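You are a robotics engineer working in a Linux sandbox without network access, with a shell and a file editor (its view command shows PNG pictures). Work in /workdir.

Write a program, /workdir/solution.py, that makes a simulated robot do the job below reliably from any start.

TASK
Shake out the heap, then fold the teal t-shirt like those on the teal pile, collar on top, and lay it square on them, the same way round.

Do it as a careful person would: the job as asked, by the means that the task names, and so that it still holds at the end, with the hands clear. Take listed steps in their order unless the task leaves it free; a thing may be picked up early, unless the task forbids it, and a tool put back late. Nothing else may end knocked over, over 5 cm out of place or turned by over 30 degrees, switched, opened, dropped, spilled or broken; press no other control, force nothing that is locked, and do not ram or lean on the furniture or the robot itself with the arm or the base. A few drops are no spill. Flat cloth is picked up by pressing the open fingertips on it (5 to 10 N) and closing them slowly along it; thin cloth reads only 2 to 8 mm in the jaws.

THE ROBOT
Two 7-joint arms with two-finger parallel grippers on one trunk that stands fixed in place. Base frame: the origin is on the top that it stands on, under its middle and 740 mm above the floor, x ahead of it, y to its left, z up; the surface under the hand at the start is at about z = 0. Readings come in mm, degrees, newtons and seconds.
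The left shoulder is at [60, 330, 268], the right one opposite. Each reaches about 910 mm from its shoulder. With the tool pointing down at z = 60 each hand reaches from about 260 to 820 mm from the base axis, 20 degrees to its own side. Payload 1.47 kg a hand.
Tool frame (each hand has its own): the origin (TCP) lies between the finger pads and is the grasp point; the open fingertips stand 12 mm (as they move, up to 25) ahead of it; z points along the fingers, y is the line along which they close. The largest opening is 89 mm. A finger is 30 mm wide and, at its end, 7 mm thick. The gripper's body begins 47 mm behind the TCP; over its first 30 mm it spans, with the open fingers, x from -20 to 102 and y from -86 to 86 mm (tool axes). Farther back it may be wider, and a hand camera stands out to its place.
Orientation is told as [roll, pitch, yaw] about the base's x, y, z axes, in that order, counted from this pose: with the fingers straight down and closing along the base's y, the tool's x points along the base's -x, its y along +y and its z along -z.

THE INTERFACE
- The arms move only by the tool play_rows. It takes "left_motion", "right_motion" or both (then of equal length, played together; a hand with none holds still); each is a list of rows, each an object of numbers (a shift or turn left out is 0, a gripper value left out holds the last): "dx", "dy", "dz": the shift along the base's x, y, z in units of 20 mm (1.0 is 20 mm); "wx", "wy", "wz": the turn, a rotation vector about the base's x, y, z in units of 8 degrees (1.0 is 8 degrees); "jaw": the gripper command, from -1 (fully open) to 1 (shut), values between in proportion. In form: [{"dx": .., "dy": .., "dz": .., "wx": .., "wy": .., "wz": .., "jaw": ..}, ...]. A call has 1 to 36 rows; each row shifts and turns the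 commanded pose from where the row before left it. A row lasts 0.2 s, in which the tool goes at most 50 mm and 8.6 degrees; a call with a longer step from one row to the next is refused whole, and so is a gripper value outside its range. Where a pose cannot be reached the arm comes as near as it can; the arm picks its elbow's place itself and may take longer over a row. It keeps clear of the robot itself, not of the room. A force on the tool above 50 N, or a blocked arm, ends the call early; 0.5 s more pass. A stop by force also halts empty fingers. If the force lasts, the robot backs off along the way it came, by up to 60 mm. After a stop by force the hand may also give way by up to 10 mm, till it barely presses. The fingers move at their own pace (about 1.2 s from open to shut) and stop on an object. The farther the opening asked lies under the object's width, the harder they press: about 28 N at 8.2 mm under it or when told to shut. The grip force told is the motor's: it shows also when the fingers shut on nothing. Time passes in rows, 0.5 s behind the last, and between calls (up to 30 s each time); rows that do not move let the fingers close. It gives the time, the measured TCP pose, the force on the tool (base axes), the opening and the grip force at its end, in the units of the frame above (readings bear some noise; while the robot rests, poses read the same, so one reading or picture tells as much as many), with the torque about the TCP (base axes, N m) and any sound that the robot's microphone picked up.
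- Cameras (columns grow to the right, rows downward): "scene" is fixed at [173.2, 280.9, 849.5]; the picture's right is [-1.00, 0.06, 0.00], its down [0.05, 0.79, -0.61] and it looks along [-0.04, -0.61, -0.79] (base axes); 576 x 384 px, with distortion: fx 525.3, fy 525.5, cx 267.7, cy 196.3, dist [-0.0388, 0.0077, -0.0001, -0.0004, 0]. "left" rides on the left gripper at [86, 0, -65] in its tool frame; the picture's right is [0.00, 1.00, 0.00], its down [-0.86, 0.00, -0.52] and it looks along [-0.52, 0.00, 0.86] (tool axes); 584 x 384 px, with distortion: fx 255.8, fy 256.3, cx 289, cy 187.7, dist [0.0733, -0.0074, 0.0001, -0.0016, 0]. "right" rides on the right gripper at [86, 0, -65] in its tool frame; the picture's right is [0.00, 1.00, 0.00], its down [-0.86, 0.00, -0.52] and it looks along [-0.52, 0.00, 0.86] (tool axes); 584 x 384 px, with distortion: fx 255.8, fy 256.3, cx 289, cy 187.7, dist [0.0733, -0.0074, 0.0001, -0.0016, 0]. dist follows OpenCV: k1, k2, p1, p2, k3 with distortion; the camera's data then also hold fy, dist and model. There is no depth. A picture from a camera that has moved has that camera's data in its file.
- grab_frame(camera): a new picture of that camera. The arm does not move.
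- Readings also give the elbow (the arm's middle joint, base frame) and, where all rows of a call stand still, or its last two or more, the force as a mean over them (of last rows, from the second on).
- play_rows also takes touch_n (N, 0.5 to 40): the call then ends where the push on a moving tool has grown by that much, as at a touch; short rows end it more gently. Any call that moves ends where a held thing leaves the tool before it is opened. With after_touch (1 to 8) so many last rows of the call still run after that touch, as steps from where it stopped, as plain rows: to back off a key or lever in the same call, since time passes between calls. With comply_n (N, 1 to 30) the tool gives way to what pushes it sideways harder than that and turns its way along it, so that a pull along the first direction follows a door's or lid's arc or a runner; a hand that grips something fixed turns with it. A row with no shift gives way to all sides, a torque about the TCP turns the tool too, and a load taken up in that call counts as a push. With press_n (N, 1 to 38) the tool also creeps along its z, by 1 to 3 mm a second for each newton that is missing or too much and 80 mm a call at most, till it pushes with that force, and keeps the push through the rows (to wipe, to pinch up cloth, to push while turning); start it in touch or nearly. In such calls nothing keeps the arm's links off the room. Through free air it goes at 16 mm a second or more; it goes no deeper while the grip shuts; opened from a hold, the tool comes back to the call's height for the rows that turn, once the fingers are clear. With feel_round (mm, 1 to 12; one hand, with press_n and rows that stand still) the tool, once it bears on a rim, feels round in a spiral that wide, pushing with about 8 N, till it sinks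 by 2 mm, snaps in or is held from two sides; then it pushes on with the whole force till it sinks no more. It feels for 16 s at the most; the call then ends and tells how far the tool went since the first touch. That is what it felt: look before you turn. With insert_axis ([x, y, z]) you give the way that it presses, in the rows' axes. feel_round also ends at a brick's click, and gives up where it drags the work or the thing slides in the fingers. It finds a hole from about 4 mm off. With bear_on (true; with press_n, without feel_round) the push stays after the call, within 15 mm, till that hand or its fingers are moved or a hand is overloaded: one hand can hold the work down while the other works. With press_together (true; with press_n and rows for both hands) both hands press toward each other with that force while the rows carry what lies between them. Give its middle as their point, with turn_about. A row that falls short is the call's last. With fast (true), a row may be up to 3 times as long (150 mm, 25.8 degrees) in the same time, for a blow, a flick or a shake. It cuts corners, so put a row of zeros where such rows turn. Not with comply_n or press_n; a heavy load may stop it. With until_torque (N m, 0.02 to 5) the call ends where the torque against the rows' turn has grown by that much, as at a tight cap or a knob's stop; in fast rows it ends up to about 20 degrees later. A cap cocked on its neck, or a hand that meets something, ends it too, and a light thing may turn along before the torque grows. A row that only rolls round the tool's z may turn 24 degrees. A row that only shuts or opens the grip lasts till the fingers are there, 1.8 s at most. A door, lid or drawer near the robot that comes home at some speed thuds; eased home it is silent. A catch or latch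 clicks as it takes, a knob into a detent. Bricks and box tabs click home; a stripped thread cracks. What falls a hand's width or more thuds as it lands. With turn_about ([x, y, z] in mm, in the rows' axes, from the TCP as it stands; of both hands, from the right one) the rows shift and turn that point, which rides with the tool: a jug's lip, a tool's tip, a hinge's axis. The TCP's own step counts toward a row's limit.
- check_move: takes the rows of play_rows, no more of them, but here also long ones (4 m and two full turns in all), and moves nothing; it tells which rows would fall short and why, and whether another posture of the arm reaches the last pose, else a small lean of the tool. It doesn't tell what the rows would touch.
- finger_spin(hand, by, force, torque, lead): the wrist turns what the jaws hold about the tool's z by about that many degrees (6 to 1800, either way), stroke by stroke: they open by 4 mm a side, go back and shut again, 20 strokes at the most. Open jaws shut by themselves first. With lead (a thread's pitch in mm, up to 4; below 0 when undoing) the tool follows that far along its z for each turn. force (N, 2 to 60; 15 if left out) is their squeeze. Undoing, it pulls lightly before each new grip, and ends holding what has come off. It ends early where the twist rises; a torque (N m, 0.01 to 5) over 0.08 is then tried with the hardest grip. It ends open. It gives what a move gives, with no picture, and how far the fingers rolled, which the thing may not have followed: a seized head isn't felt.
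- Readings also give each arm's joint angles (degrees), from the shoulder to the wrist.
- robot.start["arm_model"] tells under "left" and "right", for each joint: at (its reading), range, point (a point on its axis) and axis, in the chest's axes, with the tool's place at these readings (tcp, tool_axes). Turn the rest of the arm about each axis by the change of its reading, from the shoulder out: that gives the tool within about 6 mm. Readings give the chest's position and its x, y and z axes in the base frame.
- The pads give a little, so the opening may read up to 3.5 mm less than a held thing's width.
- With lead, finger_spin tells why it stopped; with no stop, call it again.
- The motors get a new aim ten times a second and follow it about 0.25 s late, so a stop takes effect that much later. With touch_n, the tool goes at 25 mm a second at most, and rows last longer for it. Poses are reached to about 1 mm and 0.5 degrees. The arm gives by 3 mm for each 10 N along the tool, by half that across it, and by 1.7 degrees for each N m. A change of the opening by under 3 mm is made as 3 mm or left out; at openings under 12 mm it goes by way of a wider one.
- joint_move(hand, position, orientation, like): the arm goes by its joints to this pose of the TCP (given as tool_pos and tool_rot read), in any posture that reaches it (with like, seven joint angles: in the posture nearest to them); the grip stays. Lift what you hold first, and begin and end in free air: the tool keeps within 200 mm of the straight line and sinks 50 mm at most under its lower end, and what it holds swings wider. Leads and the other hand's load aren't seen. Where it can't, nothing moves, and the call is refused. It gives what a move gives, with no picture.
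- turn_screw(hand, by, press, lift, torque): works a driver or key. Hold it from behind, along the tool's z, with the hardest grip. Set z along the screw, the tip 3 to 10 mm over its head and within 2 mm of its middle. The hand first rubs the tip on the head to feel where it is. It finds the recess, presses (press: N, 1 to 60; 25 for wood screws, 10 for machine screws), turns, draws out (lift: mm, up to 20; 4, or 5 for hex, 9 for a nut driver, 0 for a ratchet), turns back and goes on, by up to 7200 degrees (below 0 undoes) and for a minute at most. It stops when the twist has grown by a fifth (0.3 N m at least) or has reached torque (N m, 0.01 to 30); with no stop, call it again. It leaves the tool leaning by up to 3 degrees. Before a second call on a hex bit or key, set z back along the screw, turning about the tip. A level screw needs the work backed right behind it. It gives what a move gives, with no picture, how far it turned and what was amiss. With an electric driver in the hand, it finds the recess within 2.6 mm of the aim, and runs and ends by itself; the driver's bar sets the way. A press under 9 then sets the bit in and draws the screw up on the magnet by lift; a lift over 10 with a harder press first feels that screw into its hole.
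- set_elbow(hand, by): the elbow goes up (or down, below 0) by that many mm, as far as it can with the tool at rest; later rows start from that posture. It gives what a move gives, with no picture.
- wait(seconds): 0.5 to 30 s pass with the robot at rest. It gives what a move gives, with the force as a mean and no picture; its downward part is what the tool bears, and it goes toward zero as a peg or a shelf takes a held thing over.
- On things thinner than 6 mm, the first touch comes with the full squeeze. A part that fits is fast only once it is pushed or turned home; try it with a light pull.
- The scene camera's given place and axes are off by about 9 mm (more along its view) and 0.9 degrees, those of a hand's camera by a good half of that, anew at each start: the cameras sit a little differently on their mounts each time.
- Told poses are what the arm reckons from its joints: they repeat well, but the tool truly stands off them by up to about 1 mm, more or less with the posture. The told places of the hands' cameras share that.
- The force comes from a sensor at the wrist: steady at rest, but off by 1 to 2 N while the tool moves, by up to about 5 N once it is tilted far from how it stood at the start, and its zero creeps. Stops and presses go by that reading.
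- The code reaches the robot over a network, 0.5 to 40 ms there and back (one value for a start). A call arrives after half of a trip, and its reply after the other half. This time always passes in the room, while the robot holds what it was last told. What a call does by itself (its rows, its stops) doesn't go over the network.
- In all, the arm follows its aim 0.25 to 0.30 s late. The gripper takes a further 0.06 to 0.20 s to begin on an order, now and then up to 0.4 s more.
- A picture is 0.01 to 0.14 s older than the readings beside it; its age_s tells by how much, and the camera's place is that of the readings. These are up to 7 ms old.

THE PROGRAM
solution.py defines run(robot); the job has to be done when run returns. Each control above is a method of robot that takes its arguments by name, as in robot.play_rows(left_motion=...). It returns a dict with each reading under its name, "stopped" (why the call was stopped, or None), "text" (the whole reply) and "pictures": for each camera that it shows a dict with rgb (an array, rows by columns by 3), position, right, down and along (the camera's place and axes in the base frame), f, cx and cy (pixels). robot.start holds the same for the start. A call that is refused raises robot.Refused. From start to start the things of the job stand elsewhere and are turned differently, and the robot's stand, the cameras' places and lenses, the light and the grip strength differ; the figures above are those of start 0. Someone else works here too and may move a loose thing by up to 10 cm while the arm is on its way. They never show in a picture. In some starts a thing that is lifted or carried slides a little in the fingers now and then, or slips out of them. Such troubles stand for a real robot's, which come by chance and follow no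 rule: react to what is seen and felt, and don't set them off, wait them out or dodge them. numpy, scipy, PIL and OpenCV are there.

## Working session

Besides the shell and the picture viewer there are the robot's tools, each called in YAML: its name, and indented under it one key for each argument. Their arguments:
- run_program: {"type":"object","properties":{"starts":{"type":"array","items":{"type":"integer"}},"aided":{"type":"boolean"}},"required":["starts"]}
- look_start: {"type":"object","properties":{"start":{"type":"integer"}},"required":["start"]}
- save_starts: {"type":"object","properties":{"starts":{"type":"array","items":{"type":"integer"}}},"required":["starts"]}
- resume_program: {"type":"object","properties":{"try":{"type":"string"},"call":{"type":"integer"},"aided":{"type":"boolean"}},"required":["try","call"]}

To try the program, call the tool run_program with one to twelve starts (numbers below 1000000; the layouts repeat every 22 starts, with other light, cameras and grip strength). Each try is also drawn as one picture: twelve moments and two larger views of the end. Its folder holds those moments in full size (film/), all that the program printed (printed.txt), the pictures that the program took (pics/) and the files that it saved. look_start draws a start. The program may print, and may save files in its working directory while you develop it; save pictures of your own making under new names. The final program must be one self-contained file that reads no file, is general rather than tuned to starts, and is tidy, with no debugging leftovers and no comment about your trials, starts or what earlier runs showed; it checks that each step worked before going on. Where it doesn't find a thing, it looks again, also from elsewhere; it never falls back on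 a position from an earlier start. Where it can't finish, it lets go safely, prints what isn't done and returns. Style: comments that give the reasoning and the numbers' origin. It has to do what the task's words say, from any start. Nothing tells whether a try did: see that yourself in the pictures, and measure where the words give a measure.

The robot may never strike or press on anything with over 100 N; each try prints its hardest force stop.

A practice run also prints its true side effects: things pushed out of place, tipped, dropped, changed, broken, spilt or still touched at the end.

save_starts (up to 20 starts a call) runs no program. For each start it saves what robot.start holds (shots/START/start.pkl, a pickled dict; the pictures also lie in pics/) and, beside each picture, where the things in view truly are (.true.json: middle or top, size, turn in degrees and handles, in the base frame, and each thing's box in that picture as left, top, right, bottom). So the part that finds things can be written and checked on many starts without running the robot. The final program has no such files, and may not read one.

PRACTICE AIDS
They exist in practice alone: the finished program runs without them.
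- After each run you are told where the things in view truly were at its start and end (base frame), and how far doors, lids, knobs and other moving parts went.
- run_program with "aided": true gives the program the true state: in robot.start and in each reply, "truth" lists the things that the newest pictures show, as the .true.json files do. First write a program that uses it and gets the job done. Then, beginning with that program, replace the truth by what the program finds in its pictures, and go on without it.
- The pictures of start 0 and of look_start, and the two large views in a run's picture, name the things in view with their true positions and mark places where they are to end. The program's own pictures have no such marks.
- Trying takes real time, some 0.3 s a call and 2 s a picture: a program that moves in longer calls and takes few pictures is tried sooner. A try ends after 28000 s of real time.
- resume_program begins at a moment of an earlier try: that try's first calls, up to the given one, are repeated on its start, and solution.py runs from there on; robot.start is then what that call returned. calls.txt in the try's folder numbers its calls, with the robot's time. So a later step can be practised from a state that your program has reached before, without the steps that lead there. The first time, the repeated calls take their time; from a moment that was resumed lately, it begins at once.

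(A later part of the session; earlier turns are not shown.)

```bash
cd /workdir; ls; ls dev; wc -l dev/*.py; cat solution.py; cat dev/a_base.py
```

```text
dev
old
pics
runs
shots
solution.py
start0
__pycache__
a_base.py
b_view.py
c_shape.py
d_cell.py
dbg.py
e_job.py
mock.py
orth.py
sheetv.py
t_cal.py
t_fit.py
vis.py
  260 dev/a_base.py
  129 dev/b_view.py
  182 dev/c_shape.py
  168 dev/d_cell.py
   30 dev/dbg.py
  356 dev/e_job.py
   27 dev/mock.py
   28 dev/orth.py
   20 dev/sheetv.py
   41 dev/t_cal.py
   23 dev/t_fit.py
   43 dev/vis.py
 1307 total
import sys; sys.path.insert(0,'/workdir/dev')
import dbg
from e_job import run
import itertools

import cv2
import numpy as np
from scipy import ndimage as ndi
from scipy.optimize import least_squares
from scipy.spatial.transform import Rotation

HANDS = ("left", "right")
SIDE = {"left": 1, "right": -1}
OTHER = {"left": "right", "right": "left"}
OPEN = 88.8
DOWN = np.diag([-1.0, 1.0, -1.0])
UP = np.array([0.0, 0.0, 1.0])


def note(*a):
    HOOK[0](*a)


HOOK = [lambda *a: None]


class Trouble(Exception):
    """A step didn't work; the text says which."""


def unit(v):
    v = np.asarray(v, float)
    return v / max(np.linalg.norm(v), 1e-9)


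def norm(v):
    return np.linalg.norm(v, axis=-1)


def heading(v):
    return np.degrees(np.arctan2(v[1], v[0]))


def way(angle):
    return np.array([np.cos(np.radians(angle)), np.sin(np.radians(angle))])


def wrap(angle):
    return (angle + 180.0) % 360.0 - 180.0


def at(xy, z):
    return np.array([xy[0], xy[1], z], float)


def turned(rotvec):
    return Rotation.from_rotvec(rotvec, degrees=True).as_matrix()


def rotation(angle):
    c, s = way(angle)
    return np.array([[c, -s], [s, c]])


class Pose:
    """A tool pose: place, yaw about the vertical (not wrapped, so that a path knows which way the wrist
    winds) and lean, a level vector that says to where and by how many degrees the fingers swing from straight down."""

    def __init__(self, p, yaw, lean=(0.0, 0.0)):
        self.p, self.yaw, self.lean = np.array(p, float), float(yaw), np.array(lean, float)

    def axes(self):
        return turned([self.lean[1], -self.lean[0], 0]) @ turned([0, 0, self.yaw]) @ DOWN

    def but(self, p=None, z=None, yaw=None, lean=None, by=None):
        q = Pose(self.p if p is None else p, self.yaw if yaw is None else yaw, self.lean if lean is None else lean)
        if z is not None:
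            q.p[2] = z
        if by is not None:
            q.p += by
        return q

    def back(self, distance):
        return self.but(by=-distance * self.axes()[:, 2])

    def points(self, in_tool):
        return self.p + np.asarray(in_tool, float) @ self.axes().T

    def toward(self, other, s):
        return Pose(self.p + s * (other.p - self.p), self.yaw + s * (other.yaw - self.yaw),
                    self.lean + s * (other.lean - self.lean))

    @staticmethod
    def of(p, axes, near_yaw):
        z = axes[:, 2]
        lean = unit(z[:2]) * np.degrees(np.arccos(np.clip(-z[2], -1, 1)))
        y = (turned([-lean[1], lean[0], 0]) @ axes)[:, 1]
        return Pose(p, near_yaw + wrap(heading(y) - 90 - near_yaw), lean)

    def __repr__(self):
        return f"<{np.round(self.p)} {self.yaw:.0f} {np.round(self.lean)}>"


def jaw(gap):
    return float(np.clip(1 - 2 * gap / OPEN, -1, 1))


def row(a, b):
    turn = Rotation.from_matrix(b.axes() @ a.axes().T).as_rotvec(degrees=True)
    return dict(zip(("dx", "dy", "dz", "wx", "wy", "wz"), map(float, np.r_[(b.p - a.p) / 20, turn / 8])))


def between(paths, step, turn_step):
    """Cuts the hands' paths (lists of poses, the n-th of each at the same moment) into even steps."""
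    def count(a, b):
        turn = max(np.hypot(b.yaw - a.yaw, norm(b.lean - a.lean)),
                   np.degrees(Rotation.from_matrix(b.axes() @ a.axes().T).magnitude()))
        return int(max(1, np.ceil(norm(b.p - a.p) / step), np.ceil(turn / turn_step)))

    counts = np.max([[count(a, b) for a, b in zip(p, p[1:])] for p in paths.values()], axis=0)
    return {h: p[:1] + [a.toward(b, (i + 1) / n) for a, b, n in zip(p, p[1:], counts) for i in range(n)]
            for h, p in paths.items()}


class Chain:
    """One arm's kinematics, from the model in robot.start."""

    def __init__(self, model, chest):
        self.zero = np.array(model["at"])
        self.axis = np.array([unit(a) for a in model["axis"]])
        self.point = np.array(model["point"]) + chest
        self.tcp = np.array(model["tcp"]) + chest
        self.tool = np.array(model["tool_axes"]).T
        self.range = np.array(model["range"])
        self.foot = self.point[0, :2]

    def forward(self, q):
        turn, shift, axes, points = np.eye(3), np.zeros(3), [], []
        for a, p, r in zip(self.axis, self.point, turned(self.axis * (q - self.zero)[:, None])):
            axes.append(turn @ a)
            points.append(turn @ p + shift)
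            shift, turn = shift + turn @ (p - r @ p), turn @ r
        return turn @ self.tcp + shift, turn @ self.tool, np.array(axes), np.array(points)

    def inverse(self, pose):
        """Joint angles with the elbow up and the upper arm untwisted."""
        sense = self.axis[0, 2]
        bearing = heading(pose.p[:2] - self.foot)
        q = np.array([sense * bearing, -20, 0, 120, 0, 80, -sense * wrap(pose.yaw - bearing - 180)])
        for _ in range(60):
            p, axes, spin, points = self.forward(q)
            miss = np.r_[pose.p - p, 200 * Rotation.from_matrix(pose.axes() @ axes.T).as_rotvec(), -50 * np.radians(q[2])]
            jac = np.vstack([np.cross(spin, p - points).T, 200 * spin.T, 50 * np.eye(7)[2]])
            step = np.linalg.solve(jac.T @ jac + 50 * np.eye(7), jac.T @ miss)
            q = np.clip(q + np.degrees(step * min(1, 0.25 / np.abs(step).max())), *self.range.T)
        return q


# The hand as balls (x, y, z, radius in the tool's axes): knuckles, camera, motor, flange, wrist.
BALLS = np.array([[0, 0, -10, 25], [0, 42, -68, 34], [0, -42, -68, 34], [72, 0, -72, 34], [0, 0, -120, 52],
                  [0, 0, -190, 50], [0, 0, -265, 60.0]])


def hands_apart(a, b):
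    centres = [pose.points(BALLS[:, :3]) for pose in (a, b)]
    return (norm(centres[0][:, None] - centres[1]) - BALLS[:, 3] - BALLS[:, 3:]).min()


class Arms:
    """Moves the two hands and keeps the poses that they were last told."""

    def __init__(self, robot):
        self.robot, self.reply = robot, robot.start
        chest = np.array(robot.start["chest position"])
        self.chain = {h: Chain(robot.start["arm_model"][h], chest) for h in HANDS}
        self.foot = {h: self.chain[h].foot for h in HANDS}
        self.pose = {}
        for h in HANDS:
            self.pose[h] = self.measured(h)

    def measured(self, hand):
        p = np.array(self.reply[hand + "_tool_pos"])
        axes = Rotation.from_euler("xyz", self.reply[hand + "_tool_rot"], degrees=True).as_matrix() @ DOWN
        near = self.pose[hand].yaw if hand in self.pose else 0.0
        return Pose.of(p, axes, near)

    def gap(self, hand):
        return self.reply[hand + "_finger_gap"]

    def force(self, hand):
        return np.array(self.reply[hand + "_contact_force"])

    def play(self, rows, **options):
        self.reply = self.robot.play_rows(**{h + "_motion": r for h, r in rows.items()}, **options)
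        note("play", self, len(next(iter(rows.values()))), options)
        if self.reply["stopped"] or "press_n" in options or "out of reach" in self.reply["text"]:
            self.pose.update({h: self.measured(h) for h in rows})
            return False
        return True

    def from_here(self, paths):
        return {h: [self.pose[h]] + (p if isinstance(p, list) else [p]) for h, p in paths.items()}

    def can(self, paths):
        """Whether the hands keep clear of each other on these paths and the arms reach all of them."""
        paths = self.from_here(paths)
        fine = between(paths, 40, 15)
        count = len(next(iter(fine.values())))
        pairs = zip(*(fine.get(h, [self.pose[h]] * count) for h in HANDS))
        if min(hands_apart(a, b) for a, b in pairs) < min(12, hands_apart(*self.pose.values())):
            note("can: hands too near")
            return False
        long = between(paths, 400, 70)
        rows = {h + "_motion": [row(a, b) for a, b in zip(p, p[1:])][:36] for h, p in long.items()}
        try:
            text = self.robot.check_move(**rows)["text"]
        except self.robot.Refused as why:
            note("can: refused", why)
            return False
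        if "short" in text:
            note("can:", text[:150])
        return "short" not in text

    def move(self, paths, gaps=None, step=45.0, **options):
        """Plays lists of poses; says whether the hands got to the end."""
        stops = between(self.from_here(paths), step, 8.0)
        rows = {h: [row(a, b) for a, b in zip(p, p[1:])] for h, p in stops.items()}
        for h, gap in (gaps or {}).items():
            rows[h][0]["jaw"] = jaw(gap)
        total = len(next(iter(rows.values())))
        for i in range(0, total, 36):
            goals = {h: stops[h][min(i + 36, total)] for h in rows}
            before = dict(self.pose)
            self.pose.update(goals)
            if not self.play({h: r[i:i + 36] for h, r in rows.items()}, **options):
                for h in rows:
                    nearest = min(stops[h][i:i + 37], key=lambda s: norm(s.p - self.pose[h].p) + abs(wrap(s.yaw - self.pose[h].yaw)))
                    self.pose[h].yaw = nearest.yaw + wrap(self.pose[h].yaw - nearest.yaw)
                if self.reply["stopped"] or max(norm(self.pose[h].p - goals[h].p) for h in rows) > 8:
                    return False
        return True

    def go(self, paths, gaps=None, step=45.0):
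        if not self.move(paths, gaps, step):
            raise Trouble("a move ended early: " + (self.reply["stopped"] or "out of reach"))

    def swing(self, hand, pose):
        """Goes by the joints into a posture with the elbow up."""
        like = self.chain[hand].inverse(pose)
        angles = Rotation.from_matrix(pose.axes() @ DOWN).as_euler("xyz", degrees=True)
        try:
            self.reply = self.robot.joint_move(hand=hand, position=pose.p.tolist(), orientation=angles.tolist(),
                                               like=like.tolist())
        except self.robot.Refused as why:
            note("refused", hand, pose, why)
            return self.move({hand: pose})
        self.pose[hand] = pose
        self.pose[hand] = self.measured(hand)
        note("swing", self, np.round(like))
        return not self.reply["stopped"]

    def fingers(self, gaps):
        self.play({h: [{"jaw": jaw(g)}] for h, g in gaps.items()})
```

```bash
cd /workdir; cat dev/b_view.py dev/c_shape.py
```

```text
from a_base import *

CELL = 2.0
MAP_X, MAP_Y = np.meshgrid(np.arange(-160, 700, CELL), np.arange(-800, 640, CELL), indexing="ij")


class View:
    """A picture with its camera, whose place and axes are put right by the mount's measured error."""

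    def __init__(self, picture, mount=np.zeros(6)):
        self.rgb = np.asarray(picture["rgb"])
        told = np.array([picture["right"], picture["down"], picture["along"]], float)
        self.at = np.array(picture["position"], float) + mount[3:] @ told
        self.axes = turned(mount[:3]).T @ told
        self.lens = np.array([[picture["f"], 0, picture["cx"]], [0, picture.get("fy", picture["f"]), picture["cy"]], [0, 0, 1.0]])
        self.dist = np.array(picture.get("dist", np.zeros(5)), float)
        self.smooth = cv2.GaussianBlur(self.rgb.astype(np.float32), (0, 0), 0.7)

    def pixel(self, points):
        c = (np.asarray(points, float) - self.at) @ self.axes.T
        depth = np.maximum(c[..., 2], 1e-3)
        x, y = c[..., 0] / depth, c[..., 1] / depth
        k1, k2, p1, p2, k3 = self.dist
        r2 = np.minimum(x * x + y * y, 3.0)
        grow = 1 + r2 * (k1 + r2 * (k2 + r2 * k3))
        u = x * grow + 2 * p1 * x * y + p2 * (r2 + 2 * x * x)
        v = y * grow + p1 * (r2 + 2 * y * y) + 2 * p2 * x * y
        return np.stack([u * self.lens[0, 0] + self.lens[0, 2], v * self.lens[1, 1] + self.lens[1, 2]], -1)

    def rays(self, pixels):
        """The pixels' directions in the camera's axes."""
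        flat = cv2.undistortPoints(np.asarray(pixels, float).reshape(-1, 1, 2), self.lens, self.dist).reshape(-1, 2)
        return np.c_[flat, np.ones(len(flat))]

    def plan(self, z):
        """The picture as a map of the level z; black where it shows nothing."""
        uv = self.pixel(np.dstack([MAP_X, MAP_Y, np.full(MAP_X.shape, z)])).astype(np.float32)
        return cv2.remap(self.smooth, uv[..., 0], uv[..., 1], cv2.INTER_LINEAR)


def teal(plan):
    red, green = plan[..., 0], plan[..., 1]
    return (green - red) / (green + red + 20) > 0.2


def orange(plan):
    red, green = plan[..., 0], plan[..., 1]
    return (red - green) / (green + red + 20) > 0.15


def yellow(plan):
    green, blue = plan[..., 1], plan[..., 2]
    return ((green - blue) / (green + blue + 20) > 0.2) & ~orange(plan) & ~teal(plan)


def cells(xy):
    return (np.asarray(xy, float) - [MAP_X[0, 0], MAP_Y[0, 0]]) / CELL


def places(mask):
    return np.c_[MAP_X[mask], MAP_Y[mask]]


def disc(centre, radius):
    return np.hypot(MAP_X - centre[0], MAP_Y - centre[1]) < radius


def patches(mask, least):
    """The mask's connected parts of at least so many square mm, the largest first, with their holes filled."""
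    labels, n = ndi.label(ndi.binary_opening(mask))
    sizes = np.bincount(labels.ravel())[1:] * CELL ** 2
    return [ndi.binary_fill_holes(labels == i + 1) for i in np.argsort(-sizes) if sizes[i] >= least]


def outline(mask):
    rings = cv2.findContours(mask.astype(np.uint8), cv2.RETR_EXTERNAL, cv2.CHAIN_APPROX_NONE)[0]
    return max(rings, key=len)[:, 0, ::-1] * CELL + [MAP_X[0, 0], MAP_Y[0, 0]]


def drawn(polygon, shape=MAP_X.shape):
    """A polygon, given in cells, as a mask."""
    canvas = np.zeros(shape, np.uint8)
    return cv2.fillPoly(canvas, [np.round(polygon[:, ::-1] * 16).astype(np.int32)], 1, shift=4) > 0


def read(field, xy):
    return ndi.map_coordinates(field.astype(np.float32, copy=False), cells(np.atleast_2d(xy)).T, order=1, mode="nearest", output=float)


def inside_by(mask):
    """Distance from a mask's edge in mm, above 0 within it."""
    mask = mask.astype(np.uint8)
    inner, outer = (cv2.distanceTransform(m, cv2.DIST_L2, 5) for m in (mask, 1 - mask))
    return cv2.GaussianBlur(CELL * (inner - outer - (mask - np.float32(0.5))), (0, 0), 1)


def mount_error(pictures):
    """How a hand's camera is turned and shifted on its mount, and the points that its pictures share."""
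    views = [View(p) for p in pictures]
    sift, marks = cv2.SIFT_create(contrastThreshold=0.02, enable_precise_upscale=True), []
    for view in views:
        grey = cv2.normalize(cv2.cvtColor(view.rgb, cv2.COLOR_RGB2GRAY), None, 0, 255, cv2.NORM_MINMAX)
        keys, looks = sift.detectAndCompute(grey, None)
        pixels = np.array([k.pt for k in keys])
        marks.append((pixels, view.rays(pixels), np.sqrt(looks / looks.sum(1, keepdims=True))))
    pairs = [(i, j, *marks[i][1][m.queryIdx], *marks[j][1][m.trainIdx])
             for i, j in itertools.combinations(range(len(views)), 2)
             for m, second in cv2.BFMatcher().knnMatch(marks[i][2], marks[j][2], k=2)
             if m.distance < 0.75 * second.distance and norm(marks[i][0][m.queryIdx] - marks[j][0][m.trainIdx]) > 6]
    pairs = np.array(pairs).reshape(-1, 8)
    first, second = pairs[:, :2].astype(int).T
    eyes, axes = np.array([v.at for v in views]), np.array([v.axes for v in views])

    def meeting(mount):
        eye = eyes + mount[3:] @ axes
        a, b = (np.einsum("ni,nij->nj", rays @ turned(mount[:3]).T, axes[k])
                for rays, k in ((pairs[:, 2:5], first), (pairs[:, 5:], second)))
        normal, base = np.cross(a, b), eye[second] - eye[first]
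        size = norm(normal) + 1e-9
        distance = (np.cross(base, b) * normal).sum(1) / size ** 2
        return (base * normal).sum(1) / size, eye[first] + distance[:, None] * a, distance, size

    mount = np.zeros(6)
    miss, _, distance, _ = meeting(mount)
    sound = (np.abs(miss) < 40) & (distance > 150) & (distance < 1000)
    for scale in (8, 2, 0.7):
        mount = least_squares(lambda m: np.r_[meeting(m)[0][sound], 2 * m[:3], 0.3 * m[3:]], mount, loss="cauchy", f_scale=scale).x
    miss, points, _, size = meeting(mount)
    return mount, points[sound & (np.abs(miss) < 1.5) & (size > 0.2)]
from b_view import *

# The flat shirt in its own axes: u across from the middle, v down from the neck's two points.
NECK, SHOULDER, CUFF_TOP, CUFF_LOW, ARMPIT, HEM = np.array([[57, 0], [150, 46], [264, 113], [214, 211], [173, 198], [173, 468.0]])
LENGTH = HEM[1]
MIDDLE = np.array([0.0, 215.0])


def both_sides(half):
    half = np.array(half)
    return np.vstack([[0, 14], half, half[::-1] * [-1, 1]])


def along(polygon, step=8.0):
    """Evenly spaced points on a polygon's edge."""
    ring = np.vstack([polygon, polygon[:1]])
    run = np.r_[0, np.cumsum(norm(np.diff(ring, axis=0)))]
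    marks = np.arange(0, run[-1], step)
    return np.c_[np.interp(marks, run, ring[:, 0]), np.interp(marks, run, ring[:, 1])]


SHIRT = both_sides([NECK, SHOULDER, CUFF_TOP, CUFF_LOW, ARMPIT, HEM])
BODY = both_sides([NECK, SHOULDER, ARMPIT, HEM])
EDGE = along(SHIRT, 6)


class Sight:
    """What a picture from above shows of the shirt."""

    def __init__(self, mask, known, printed):
        self.mask, self.known, self.printed = mask, known, printed
        self.field = inside_by(mask)
        self.sure = inside_by(known)

    def corners(self):
        """The outline's corners: tip, outward direction and sharpness (0 at a straight edge, 1 at a right angle)."""
        ring, cloth = outline(self.mask), places(self.mask)
        filled = 0
        for radius in (11, 22):
            round_ = cv2.getStructuringElement(cv2.MORPH_ELLIPSE, (2 * radius + 1,) * 2).astype(np.float32)
            filled = filled + read(cv2.filter2D(self.mask.astype(np.float32), -1, round_ / round_.sum()), ring) / 2
        sharp = 4 * (0.53 - filled)
        peaks = (sharp == ndi.maximum_filter1d(sharp, 25, mode="wrap")) & (sharp > 0.2) & (read(self.sure, ring) > 10)
        return [(tip, unit(tip - cloth[norm(cloth - tip) < 40].mean(0)), s) for tip, s in zip(ring[peaks], sharp[peaks])]


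class Lie:
    """How the shirt lies: flat but for one straight fold."""

    def __init__(self, turn, offset, x, y, facing):
        self.numbers = np.array([turn, offset, x, y, facing], float)
        self.turn, self.offset, self.origin, self.frame = rotation(turn), offset, np.array([x, y]), rotation(facing)
        self.match = 0.0

    def beyond(self, uv):
        """Shirt points in the fold's axes: how far from it (below 0 on the flap), how far along it."""
        return (np.atleast_2d(uv) - MIDDLE) @ self.turn.T + [self.offset, 0]

    def place(self, uv):
        q = self.beyond(uv)
        return np.c_[np.abs(q[:, 0]), q[:, 1]] @ self.frame.T + self.origin

    def direction(self, uv, step):
        """On the table, the direction of a step from a shirt point."""
        return unit(self.place(uv + unit(step))[0] - self.place(uv)[0])

    def covered(self, uv):
        """How deep each point lies within the part on the fold's other side."""
        twins = (self.beyond(uv) * [-1, 1] - [self.offset, 0]) @ self.turn + MIDDLE
        return np.array([cv2.pointPolygonTest(SHIRT.astype(np.float32), (u, v), True) for u, v in twins.tolist()])

    def crease(self):
        """The fold's two ends as shirt points, the left one first."""
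        q = self.beyond(EDGE)
        on = np.abs(q[:, 0]) < max(q[:, 0].min(), 0) + 14
        return EDGE[on][[q[on, 1].argmax(), q[on, 1].argmin()]]

    def mask(self):
        q = self.beyond(SHIRT)
        far = (MAP_X - self.origin[0]) * self.frame[0, 0] + (MAP_Y - self.origin[1]) * self.frame[1, 0] > 0
        return far & (drawn(cells(q @ self.frame.T + self.origin)) | drawn(cells(q * [-1, 1] @ self.frame.T + self.origin)))

    def refined(self, sight):
        lie = self
        for scale in (12, 5):
            bare = EDGE[(lie.covered(EDGE) < 0) & (read(sight.sure, lie.place(EDGE)) > 6)]
            crease = np.c_[np.zeros(30), np.linspace(*lie.beyond(lie.crease())[:, 1], 30)]
            crease = crease[read(sight.sure, crease @ lie.frame.T + lie.origin) > 6]
            start = lie.numbers

            def miss(numbers):
                trial = Lie(*numbers)
                points = np.vstack([trial.place(bare), crease @ trial.frame.T + trial.origin])
                return np.r_[read(sight.field, points), [0.2, 0.1, 0.1, 0.1, 1.0] * (numbers - start)]

            lie = Lie(*least_squares(miss, start, loss="cauchy", f_scale=scale, x_scale=[1, 4, 4, 4, 1], max_nfev=30).x)
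        model = lie.mask()
        lie.match = (model & sight.mask & sight.known).sum() / max(1, ((model | sight.mask) & sight.known).sum())
        return lie

    def spot(self, sight, uv, reach=95.0):
        """Where a shirt point lies, by the outline near it, or None if that isn't seen lying free."""
        near = EDGE[norm(EDGE - uv) < reach]
        points = self.place(near)
        points = points[(self.covered(near) < 0) & (read(sight.sure, points) > 4)]
        if self.covered(uv)[0] > -22 or len(points) < 0.5 * len(near):
            return None
        shift = np.zeros(2)
        for scale in (10, 3):
            shift = least_squares(lambda t: np.r_[read(sight.field, points + t), 0.15 * t], shift, loss="cauchy", f_scale=scale).x
        agree = np.mean(np.abs(read(sight.field, points + shift)) < 7)
        xy = self.place(uv)[0] + shift
        note("spot", np.array(uv), xy, shift, agree)
        return xy if agree > 0.6 and norm(shift) < 45 and read(sight.field, xy)[0] > 5 else None


class Matcher:
    STEP, DEEP, WIDE = 8.0, 68, 84

    def __init__(self):
        lies, excess, due = [], [], []
        for turn in range(0, 360, 5):
            for offset in range(0, 290, 10):
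                lie = Lie(turn, offset, 0, 0, 0)
                ends = lie.beyond(lie.crease())
                if np.ptp(ends[:, 1]) > 180 and ends[:, 0].min() < 14:
                    mid = ends[:, 1].mean()
                    whole, body = (self.raster(lie.beyond(p) - [0, mid]) for p in (SHIRT, BODY))
                    lies.append((turn, offset, mid, np.ptp(ends[:, 1])))
                    due.append(0.5 * (whole + body))
                    excess.append(1 - whole - due[-1])
        self.lies, self.excess, self.due = np.array(lies), np.array(excess, np.float32), np.array(due, np.float32)

    def raster(self, q):
        fine = drawn(q / (self.STEP / 2) + [2 * self.DEEP - 0.5, self.WIDE - 0.5], (4 * self.DEEP, 2 * self.WIDE))
        fine = fine[2 * self.DEEP:] | fine[:2 * self.DEEP][::-1]
        return fine.reshape(self.DEEP, 2, self.WIDE, 2).mean((1, 3), dtype=np.float32).ravel()

    def fit(self, sight, left, right):
        """The lie that best explains a sight, with its fold near the line between these two points."""
        origin, facing = (left + right) / 2, heading(left - right) - 90
        b, a = np.meshgrid(np.arange(-7, self.DEEP + 7) + 0.5, np.arange(-8, self.WIDE + 8) - self.WIDE / 2 + 0.5, indexing="ij")
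        grid = self.STEP * np.c_[b.ravel(), a.ravel()] @ rotation(facing).T + origin
        seen, known = (read(ndi.uniform_filter(m.astype(np.float32), 4), grid).reshape(b.shape).astype(np.float32)
                       for m in (sight.mask & sight.known, sight.known))
        shifts = np.array(list(itertools.product(range(15), range(17))))
        seen_at, known_at = (np.array([m[i:i + self.DEEP, j:j + self.WIDE].ravel() for i, j in shifts]) for m in (seen, known))
        shifts = self.STEP * (shifts - [7, 8])
        cost = self.excess @ seen_at.T + self.due @ known_at.T + (seen.sum() - seen_at.sum(1))
        cost += (norm(shifts) / 10) ** 2 + ((self.lies[:, 3:] - norm(left - right) - 45) / 15) ** 2
        found = []
        for _ in range(3):
            k, s = np.unravel_index(cost.argmin(), cost.shape)
            turn, offset, mid, _ = self.lies[k]
            found.append(Lie(turn, offset, *(origin + rotation(facing) @ (shifts[s] - [0, mid])), facing).refined(sight))
            cost[np.abs(wrap(self.lies[:, 0] - turn)) <= 20] = np.inf
        return max(found, key=lambda lie: lie.match)


class Block:
    """A folded garment's rectangle: middle, the heading of its length, and length and width."""

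    def __init__(self, mask, lengthwise):
        cloth = places(mask)
        angle = cv2.minAreaRect(outline(mask).astype(np.float32))[2]
        self.heading = lengthwise + (angle - lengthwise + 45) % 90 - 45
        self.frame = rotation(self.heading)
        local = cloth @ self.frame
        low, high = np.percentile(local, [1.5, 98.5], axis=0)
        self.middle, self.size = self.frame @ (low + high) / 2, (high - low) / 0.97
        self.filled = len(cloth) * CELL ** 2 / self.size.prod()
        self.sticks_out = (np.abs(local - (low + high) / 2) - self.size / 2).max()

    def point(self, ahead, aside):
        return self.middle + self.frame @ [ahead, aside]

    def mask(self, margin):
        corners = np.array([[1, 1], [1, -1], [-1, -1], [-1, 1]]) * (self.size / 2 + margin)
        return drawn(cells(corners @ self.frame.T + self.middle))

    def __repr__(self):
        return f"<{np.round(self.middle)} {self.heading:.1f} {np.round(self.size)} {self.filled:.2f} {self.sticks_out:.0f}>"
```

```bash
cd /workdir; cat dev/d_cell.py
```

```text
from c_shape import *


def looking_down(p, yaw):
    """The hand's camera looks 31 degrees off the fingers, so this lean sets it straight down."""
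    return Pose(p, yaw, -31 * way(yaw))


def ready(hand):
    return Pose([300, 270 * SIDE[hand], 290], 90 * SIDE[hand])


def overhead(hand):
    return looking_down([280, 170 * SIDE[hand], 530], 90 * SIDE[hand])


class Grip:
    """Where to pinch, along which heading the jaws shut, by how many degrees that may be off, and from what opening."""

    def __init__(self, xy, across, play, opening=56.0):
        self.xy, self.across, self.play, self.opening = np.array(xy, float), across, play, opening


class Cell:
    """The work place, and the looks and grips that all steps use."""

    def __init__(self, robot):
        self.robot, self.arms = robot, Arms(robot)
        self.mount = {h: np.zeros(6) for h in HANDS}
        self.far, self.pile = None, None
        self.held = []

    def picture(self, hand):
        reply = self.robot.grab_frame(camera=hand)
        note("look", reply["pictures"][hand], reply.get("truth"), self.mount[hand])
        return reply["pictures"][hand]

    def look(self, hand):
        return View(self.picture(hand), self.mount[hand])

    def survey(self):
        arms, points = self.arms, []
        arms.swing("right", ready("right").but(by=[0, -100, 100]))
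        for hand in HANDS:
            s, pictures = SIDE[hand], [self.robot.start["pictures"][hand]]
            arms.swing(hand, looking_down([380, 160 * s, 420], 30 * s))
            pictures.append(self.picture(hand))
            for pose in (Pose([330, 20 * s, 380], 90 * s, (20, -31 * s)), overhead(hand), looking_down([380, 100 * s, 420], 150 * s)):
                arms.go({hand: pose})
                pictures.append(self.picture(hand))
            self.mount[hand], shared = mount_error(pictures)
            points.append(shared)
            arms.go({hand: ready(hand).but(by=[0, 60 * s, 60])})
        x, _, z = np.vstack(points).T
        feet = (x - 0.57 * z)[(z > 15) & (z < 270) & (x > 380)]
        self.far = np.median(feet)
        note("survey", self.mount["left"], self.mount["right"], self.far, len(feet))

    def pile_view(self):
        above = np.array([260.0, -520.0]) if self.pile is None else np.clip(self.pile.middle, [200, -540], [320, -440])
        self.arms.go({"right": [looking_down([330, -400, 390], -190), looking_down(at(above + [0, 40], 380), -270)]})
        return self.look("right")

    def find_pile(self, z=38.0):
        plan = self.pile_view().plan(z)
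        for mask in patches(teal(plan), 30000):
            print_ = places(yellow(plan) & mask)
            block = Block(mask, 0)
            if len(print_) > 300 and block.filled > 0.88:
                self.pile = Block(mask, heading(block.middle - print_.mean(0)))
                note("pile", self.pile, print_.mean(0))
                return self.pile
        raise Trouble("the pile isn't seen")

    def sight(self, hand, unsure=None):
        """The shirt as a hand sees it from where it is."""
        view = self.look(hand)
        plan = view.plan(5.0)
        known = (MAP_X < self.far + 12) & ~self.pile.mask(14) & (plan.sum(2) > 0)
        shown = known.copy()
        other = self.arms.pose[OTHER[hand]]
        for centre, radius in zip(other.points(BALLS[:, :3]), BALLS[:, 3]):
            if centre[2] < view.at[2] - 100:
                scale = view.at[2] / (view.at[2] - centre[2])
                known &= ~disc(view.at + scale * (centre - view.at), 1.25 * scale * radius)
        found = patches((teal(plan) | yellow(plan)) & shown, 6000)
        if not found:
            raise Trouble("the shirt isn't seen")
        printed = (yellow(plan) & ndi.binary_erosion(found[0], iterations=3)).sum() * CELL ** 2
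        return Sight(found[0], known if unsure is None else known & ~unsure, printed)

    def roomy(self, pose, opening):
        """Whether the gripper's body clears the table and the leaflets."""
        wide = 44 + opening / 2
        x, _, z = pose.points([[-20, wide, -47], [-20, -wide, -47], [20, wide, -47], [20, -wide, -47], [102, 30, -47],
                               [102, -30, -47], [15, opening / 2 + 8, 22], [-15, opening / 2 + 8, 22],
                               [15, -opening / 2 - 8, 22], [-15, -opening / 2 - 8, 22]]).T
        return z[:6].min() > 14 and (x - 0.57 * np.maximum(z, 0)).max() < self.far - 5

    def pinch_poses(self, hand, grip, yaw_wanted):
        """The tool poses for a grip with their costs, the most natural first."""
        foot, found = self.arms.foot[hand], []
        reach, easy_yaw = norm(grip.xy - foot), heading(grip.xy - foot) + 180 * SIDE[hand]
        for half, off, tilt in itertools.product(range(-4, 5), np.unique(grip.play * np.linspace(-1, 1, 5)),
                                                 (0, 12, -12, 22, -22, 32, -32)):
            yaw = grip.across - 90 + 180 * half + off
            if abs(yaw - easy_yaw) > 158:
                continue
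            lean = np.radians(abs(tilt))
            pose = Pose(at(grip.xy, 10 + 21 * np.cos(lean) + 15 * np.sin(lean)), yaw, tilt * way(yaw))
            wrist = norm(pose.back(269).p[:2] - foot)
            if 185 < wrist < 720 and wrist > min(reach - 30, 330) and self.roomy(pose, grip.opening):
                found.append((abs(yaw - yaw_wanted) / 70 + abs(off) / 20 + abs(tilt) / 14 + max(0, 225 - wrist) / 15, pose))
        return sorted(found, key=lambda option: option[0])

    def plan_pinch(self, grips, yaws, then):
        """Poses for the grips from which the paths that then(poses) gives can be gone, or None."""
        options = [self.pinch_poses(h, g, yaws[h])[:12] for h, g in grips.items()]
        tried = 0
        for choice in sorted(itertools.product(*options), key=lambda c: sum(cost for cost, _ in c)):
            poses = dict(self.arms.pose, **{h: pose for h, (_, pose) in zip(grips, choice)})
            if hands_apart(*poses.values()) < 15:
                continue
            after = then(poses)
            paths = {h: (approach(poses[h]) if h in grips else [poses[h]] * 2) + after[h] for h in after}
            if self.arms.can(paths):
                return {h: poses[h] for h in grips}
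            tried += 1
            if tried == 10:
                break
        return None

    def pinch(self, poses, grips):
        note("pinch", poses)
        self.arms.go({h: approach(p) for h, p in poses.items()}, {h: grips[h].opening for h in poses})
        self.arms.play({h: [{}, {}, {"jaw": 1}, {}] for h in poses}, press_n=5)
        self.held += list(poses)
        self.check_grips()

    def check_grips(self):
        empty = [h for h in self.held if self.arms.gap(h) < 1.2]
        if empty:
            raise Trouble(f"the {empty[0]} hand holds no cloth")

    def let_go(self, hands, opening=48.0):
        self.arms.fingers({h: max(opening, self.arms.gap(h)) for h in hands})
        self.held = [h for h in self.held if h not in hands]

    def withdraw(self, goals):
        """Takes empty hands up and out of the work to these poses."""
        arms = self.arms
        for out in (90, 40):
            paths = {h: [arms.pose[h].back(out), arms.pose[h].toward(goal, 0.5).but(z=max(220, arms.pose[h].p[2])), goal]
                     for h, goal in goals.items()}
            if arms.can(paths) and arms.move(paths):
                return
        for h in sorted(goals, key=lambda h: norm(arms.pose[h].p[:2] - arms.foot[h])):
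            outward = at(unit(arms.pose[h].p[:2] - arms.foot[h]), 0)
            for step in (120 * UP, 90 * outward + 90 * UP, 90 * outward + 30 * UP, 40 * UP):
                if arms.pose[h].p[2] < 130 and arms.can({h: arms.pose[h].but(by=step)}):
                    arms.move({h: arms.pose[h].but(by=step)})
            if not arms.swing(h, ready(h)):
                raise Trouble(f"the {h} arm can't get clear")
        arms.go(goals)


def approach(pose):
    return [pose.back(130), pose]
```

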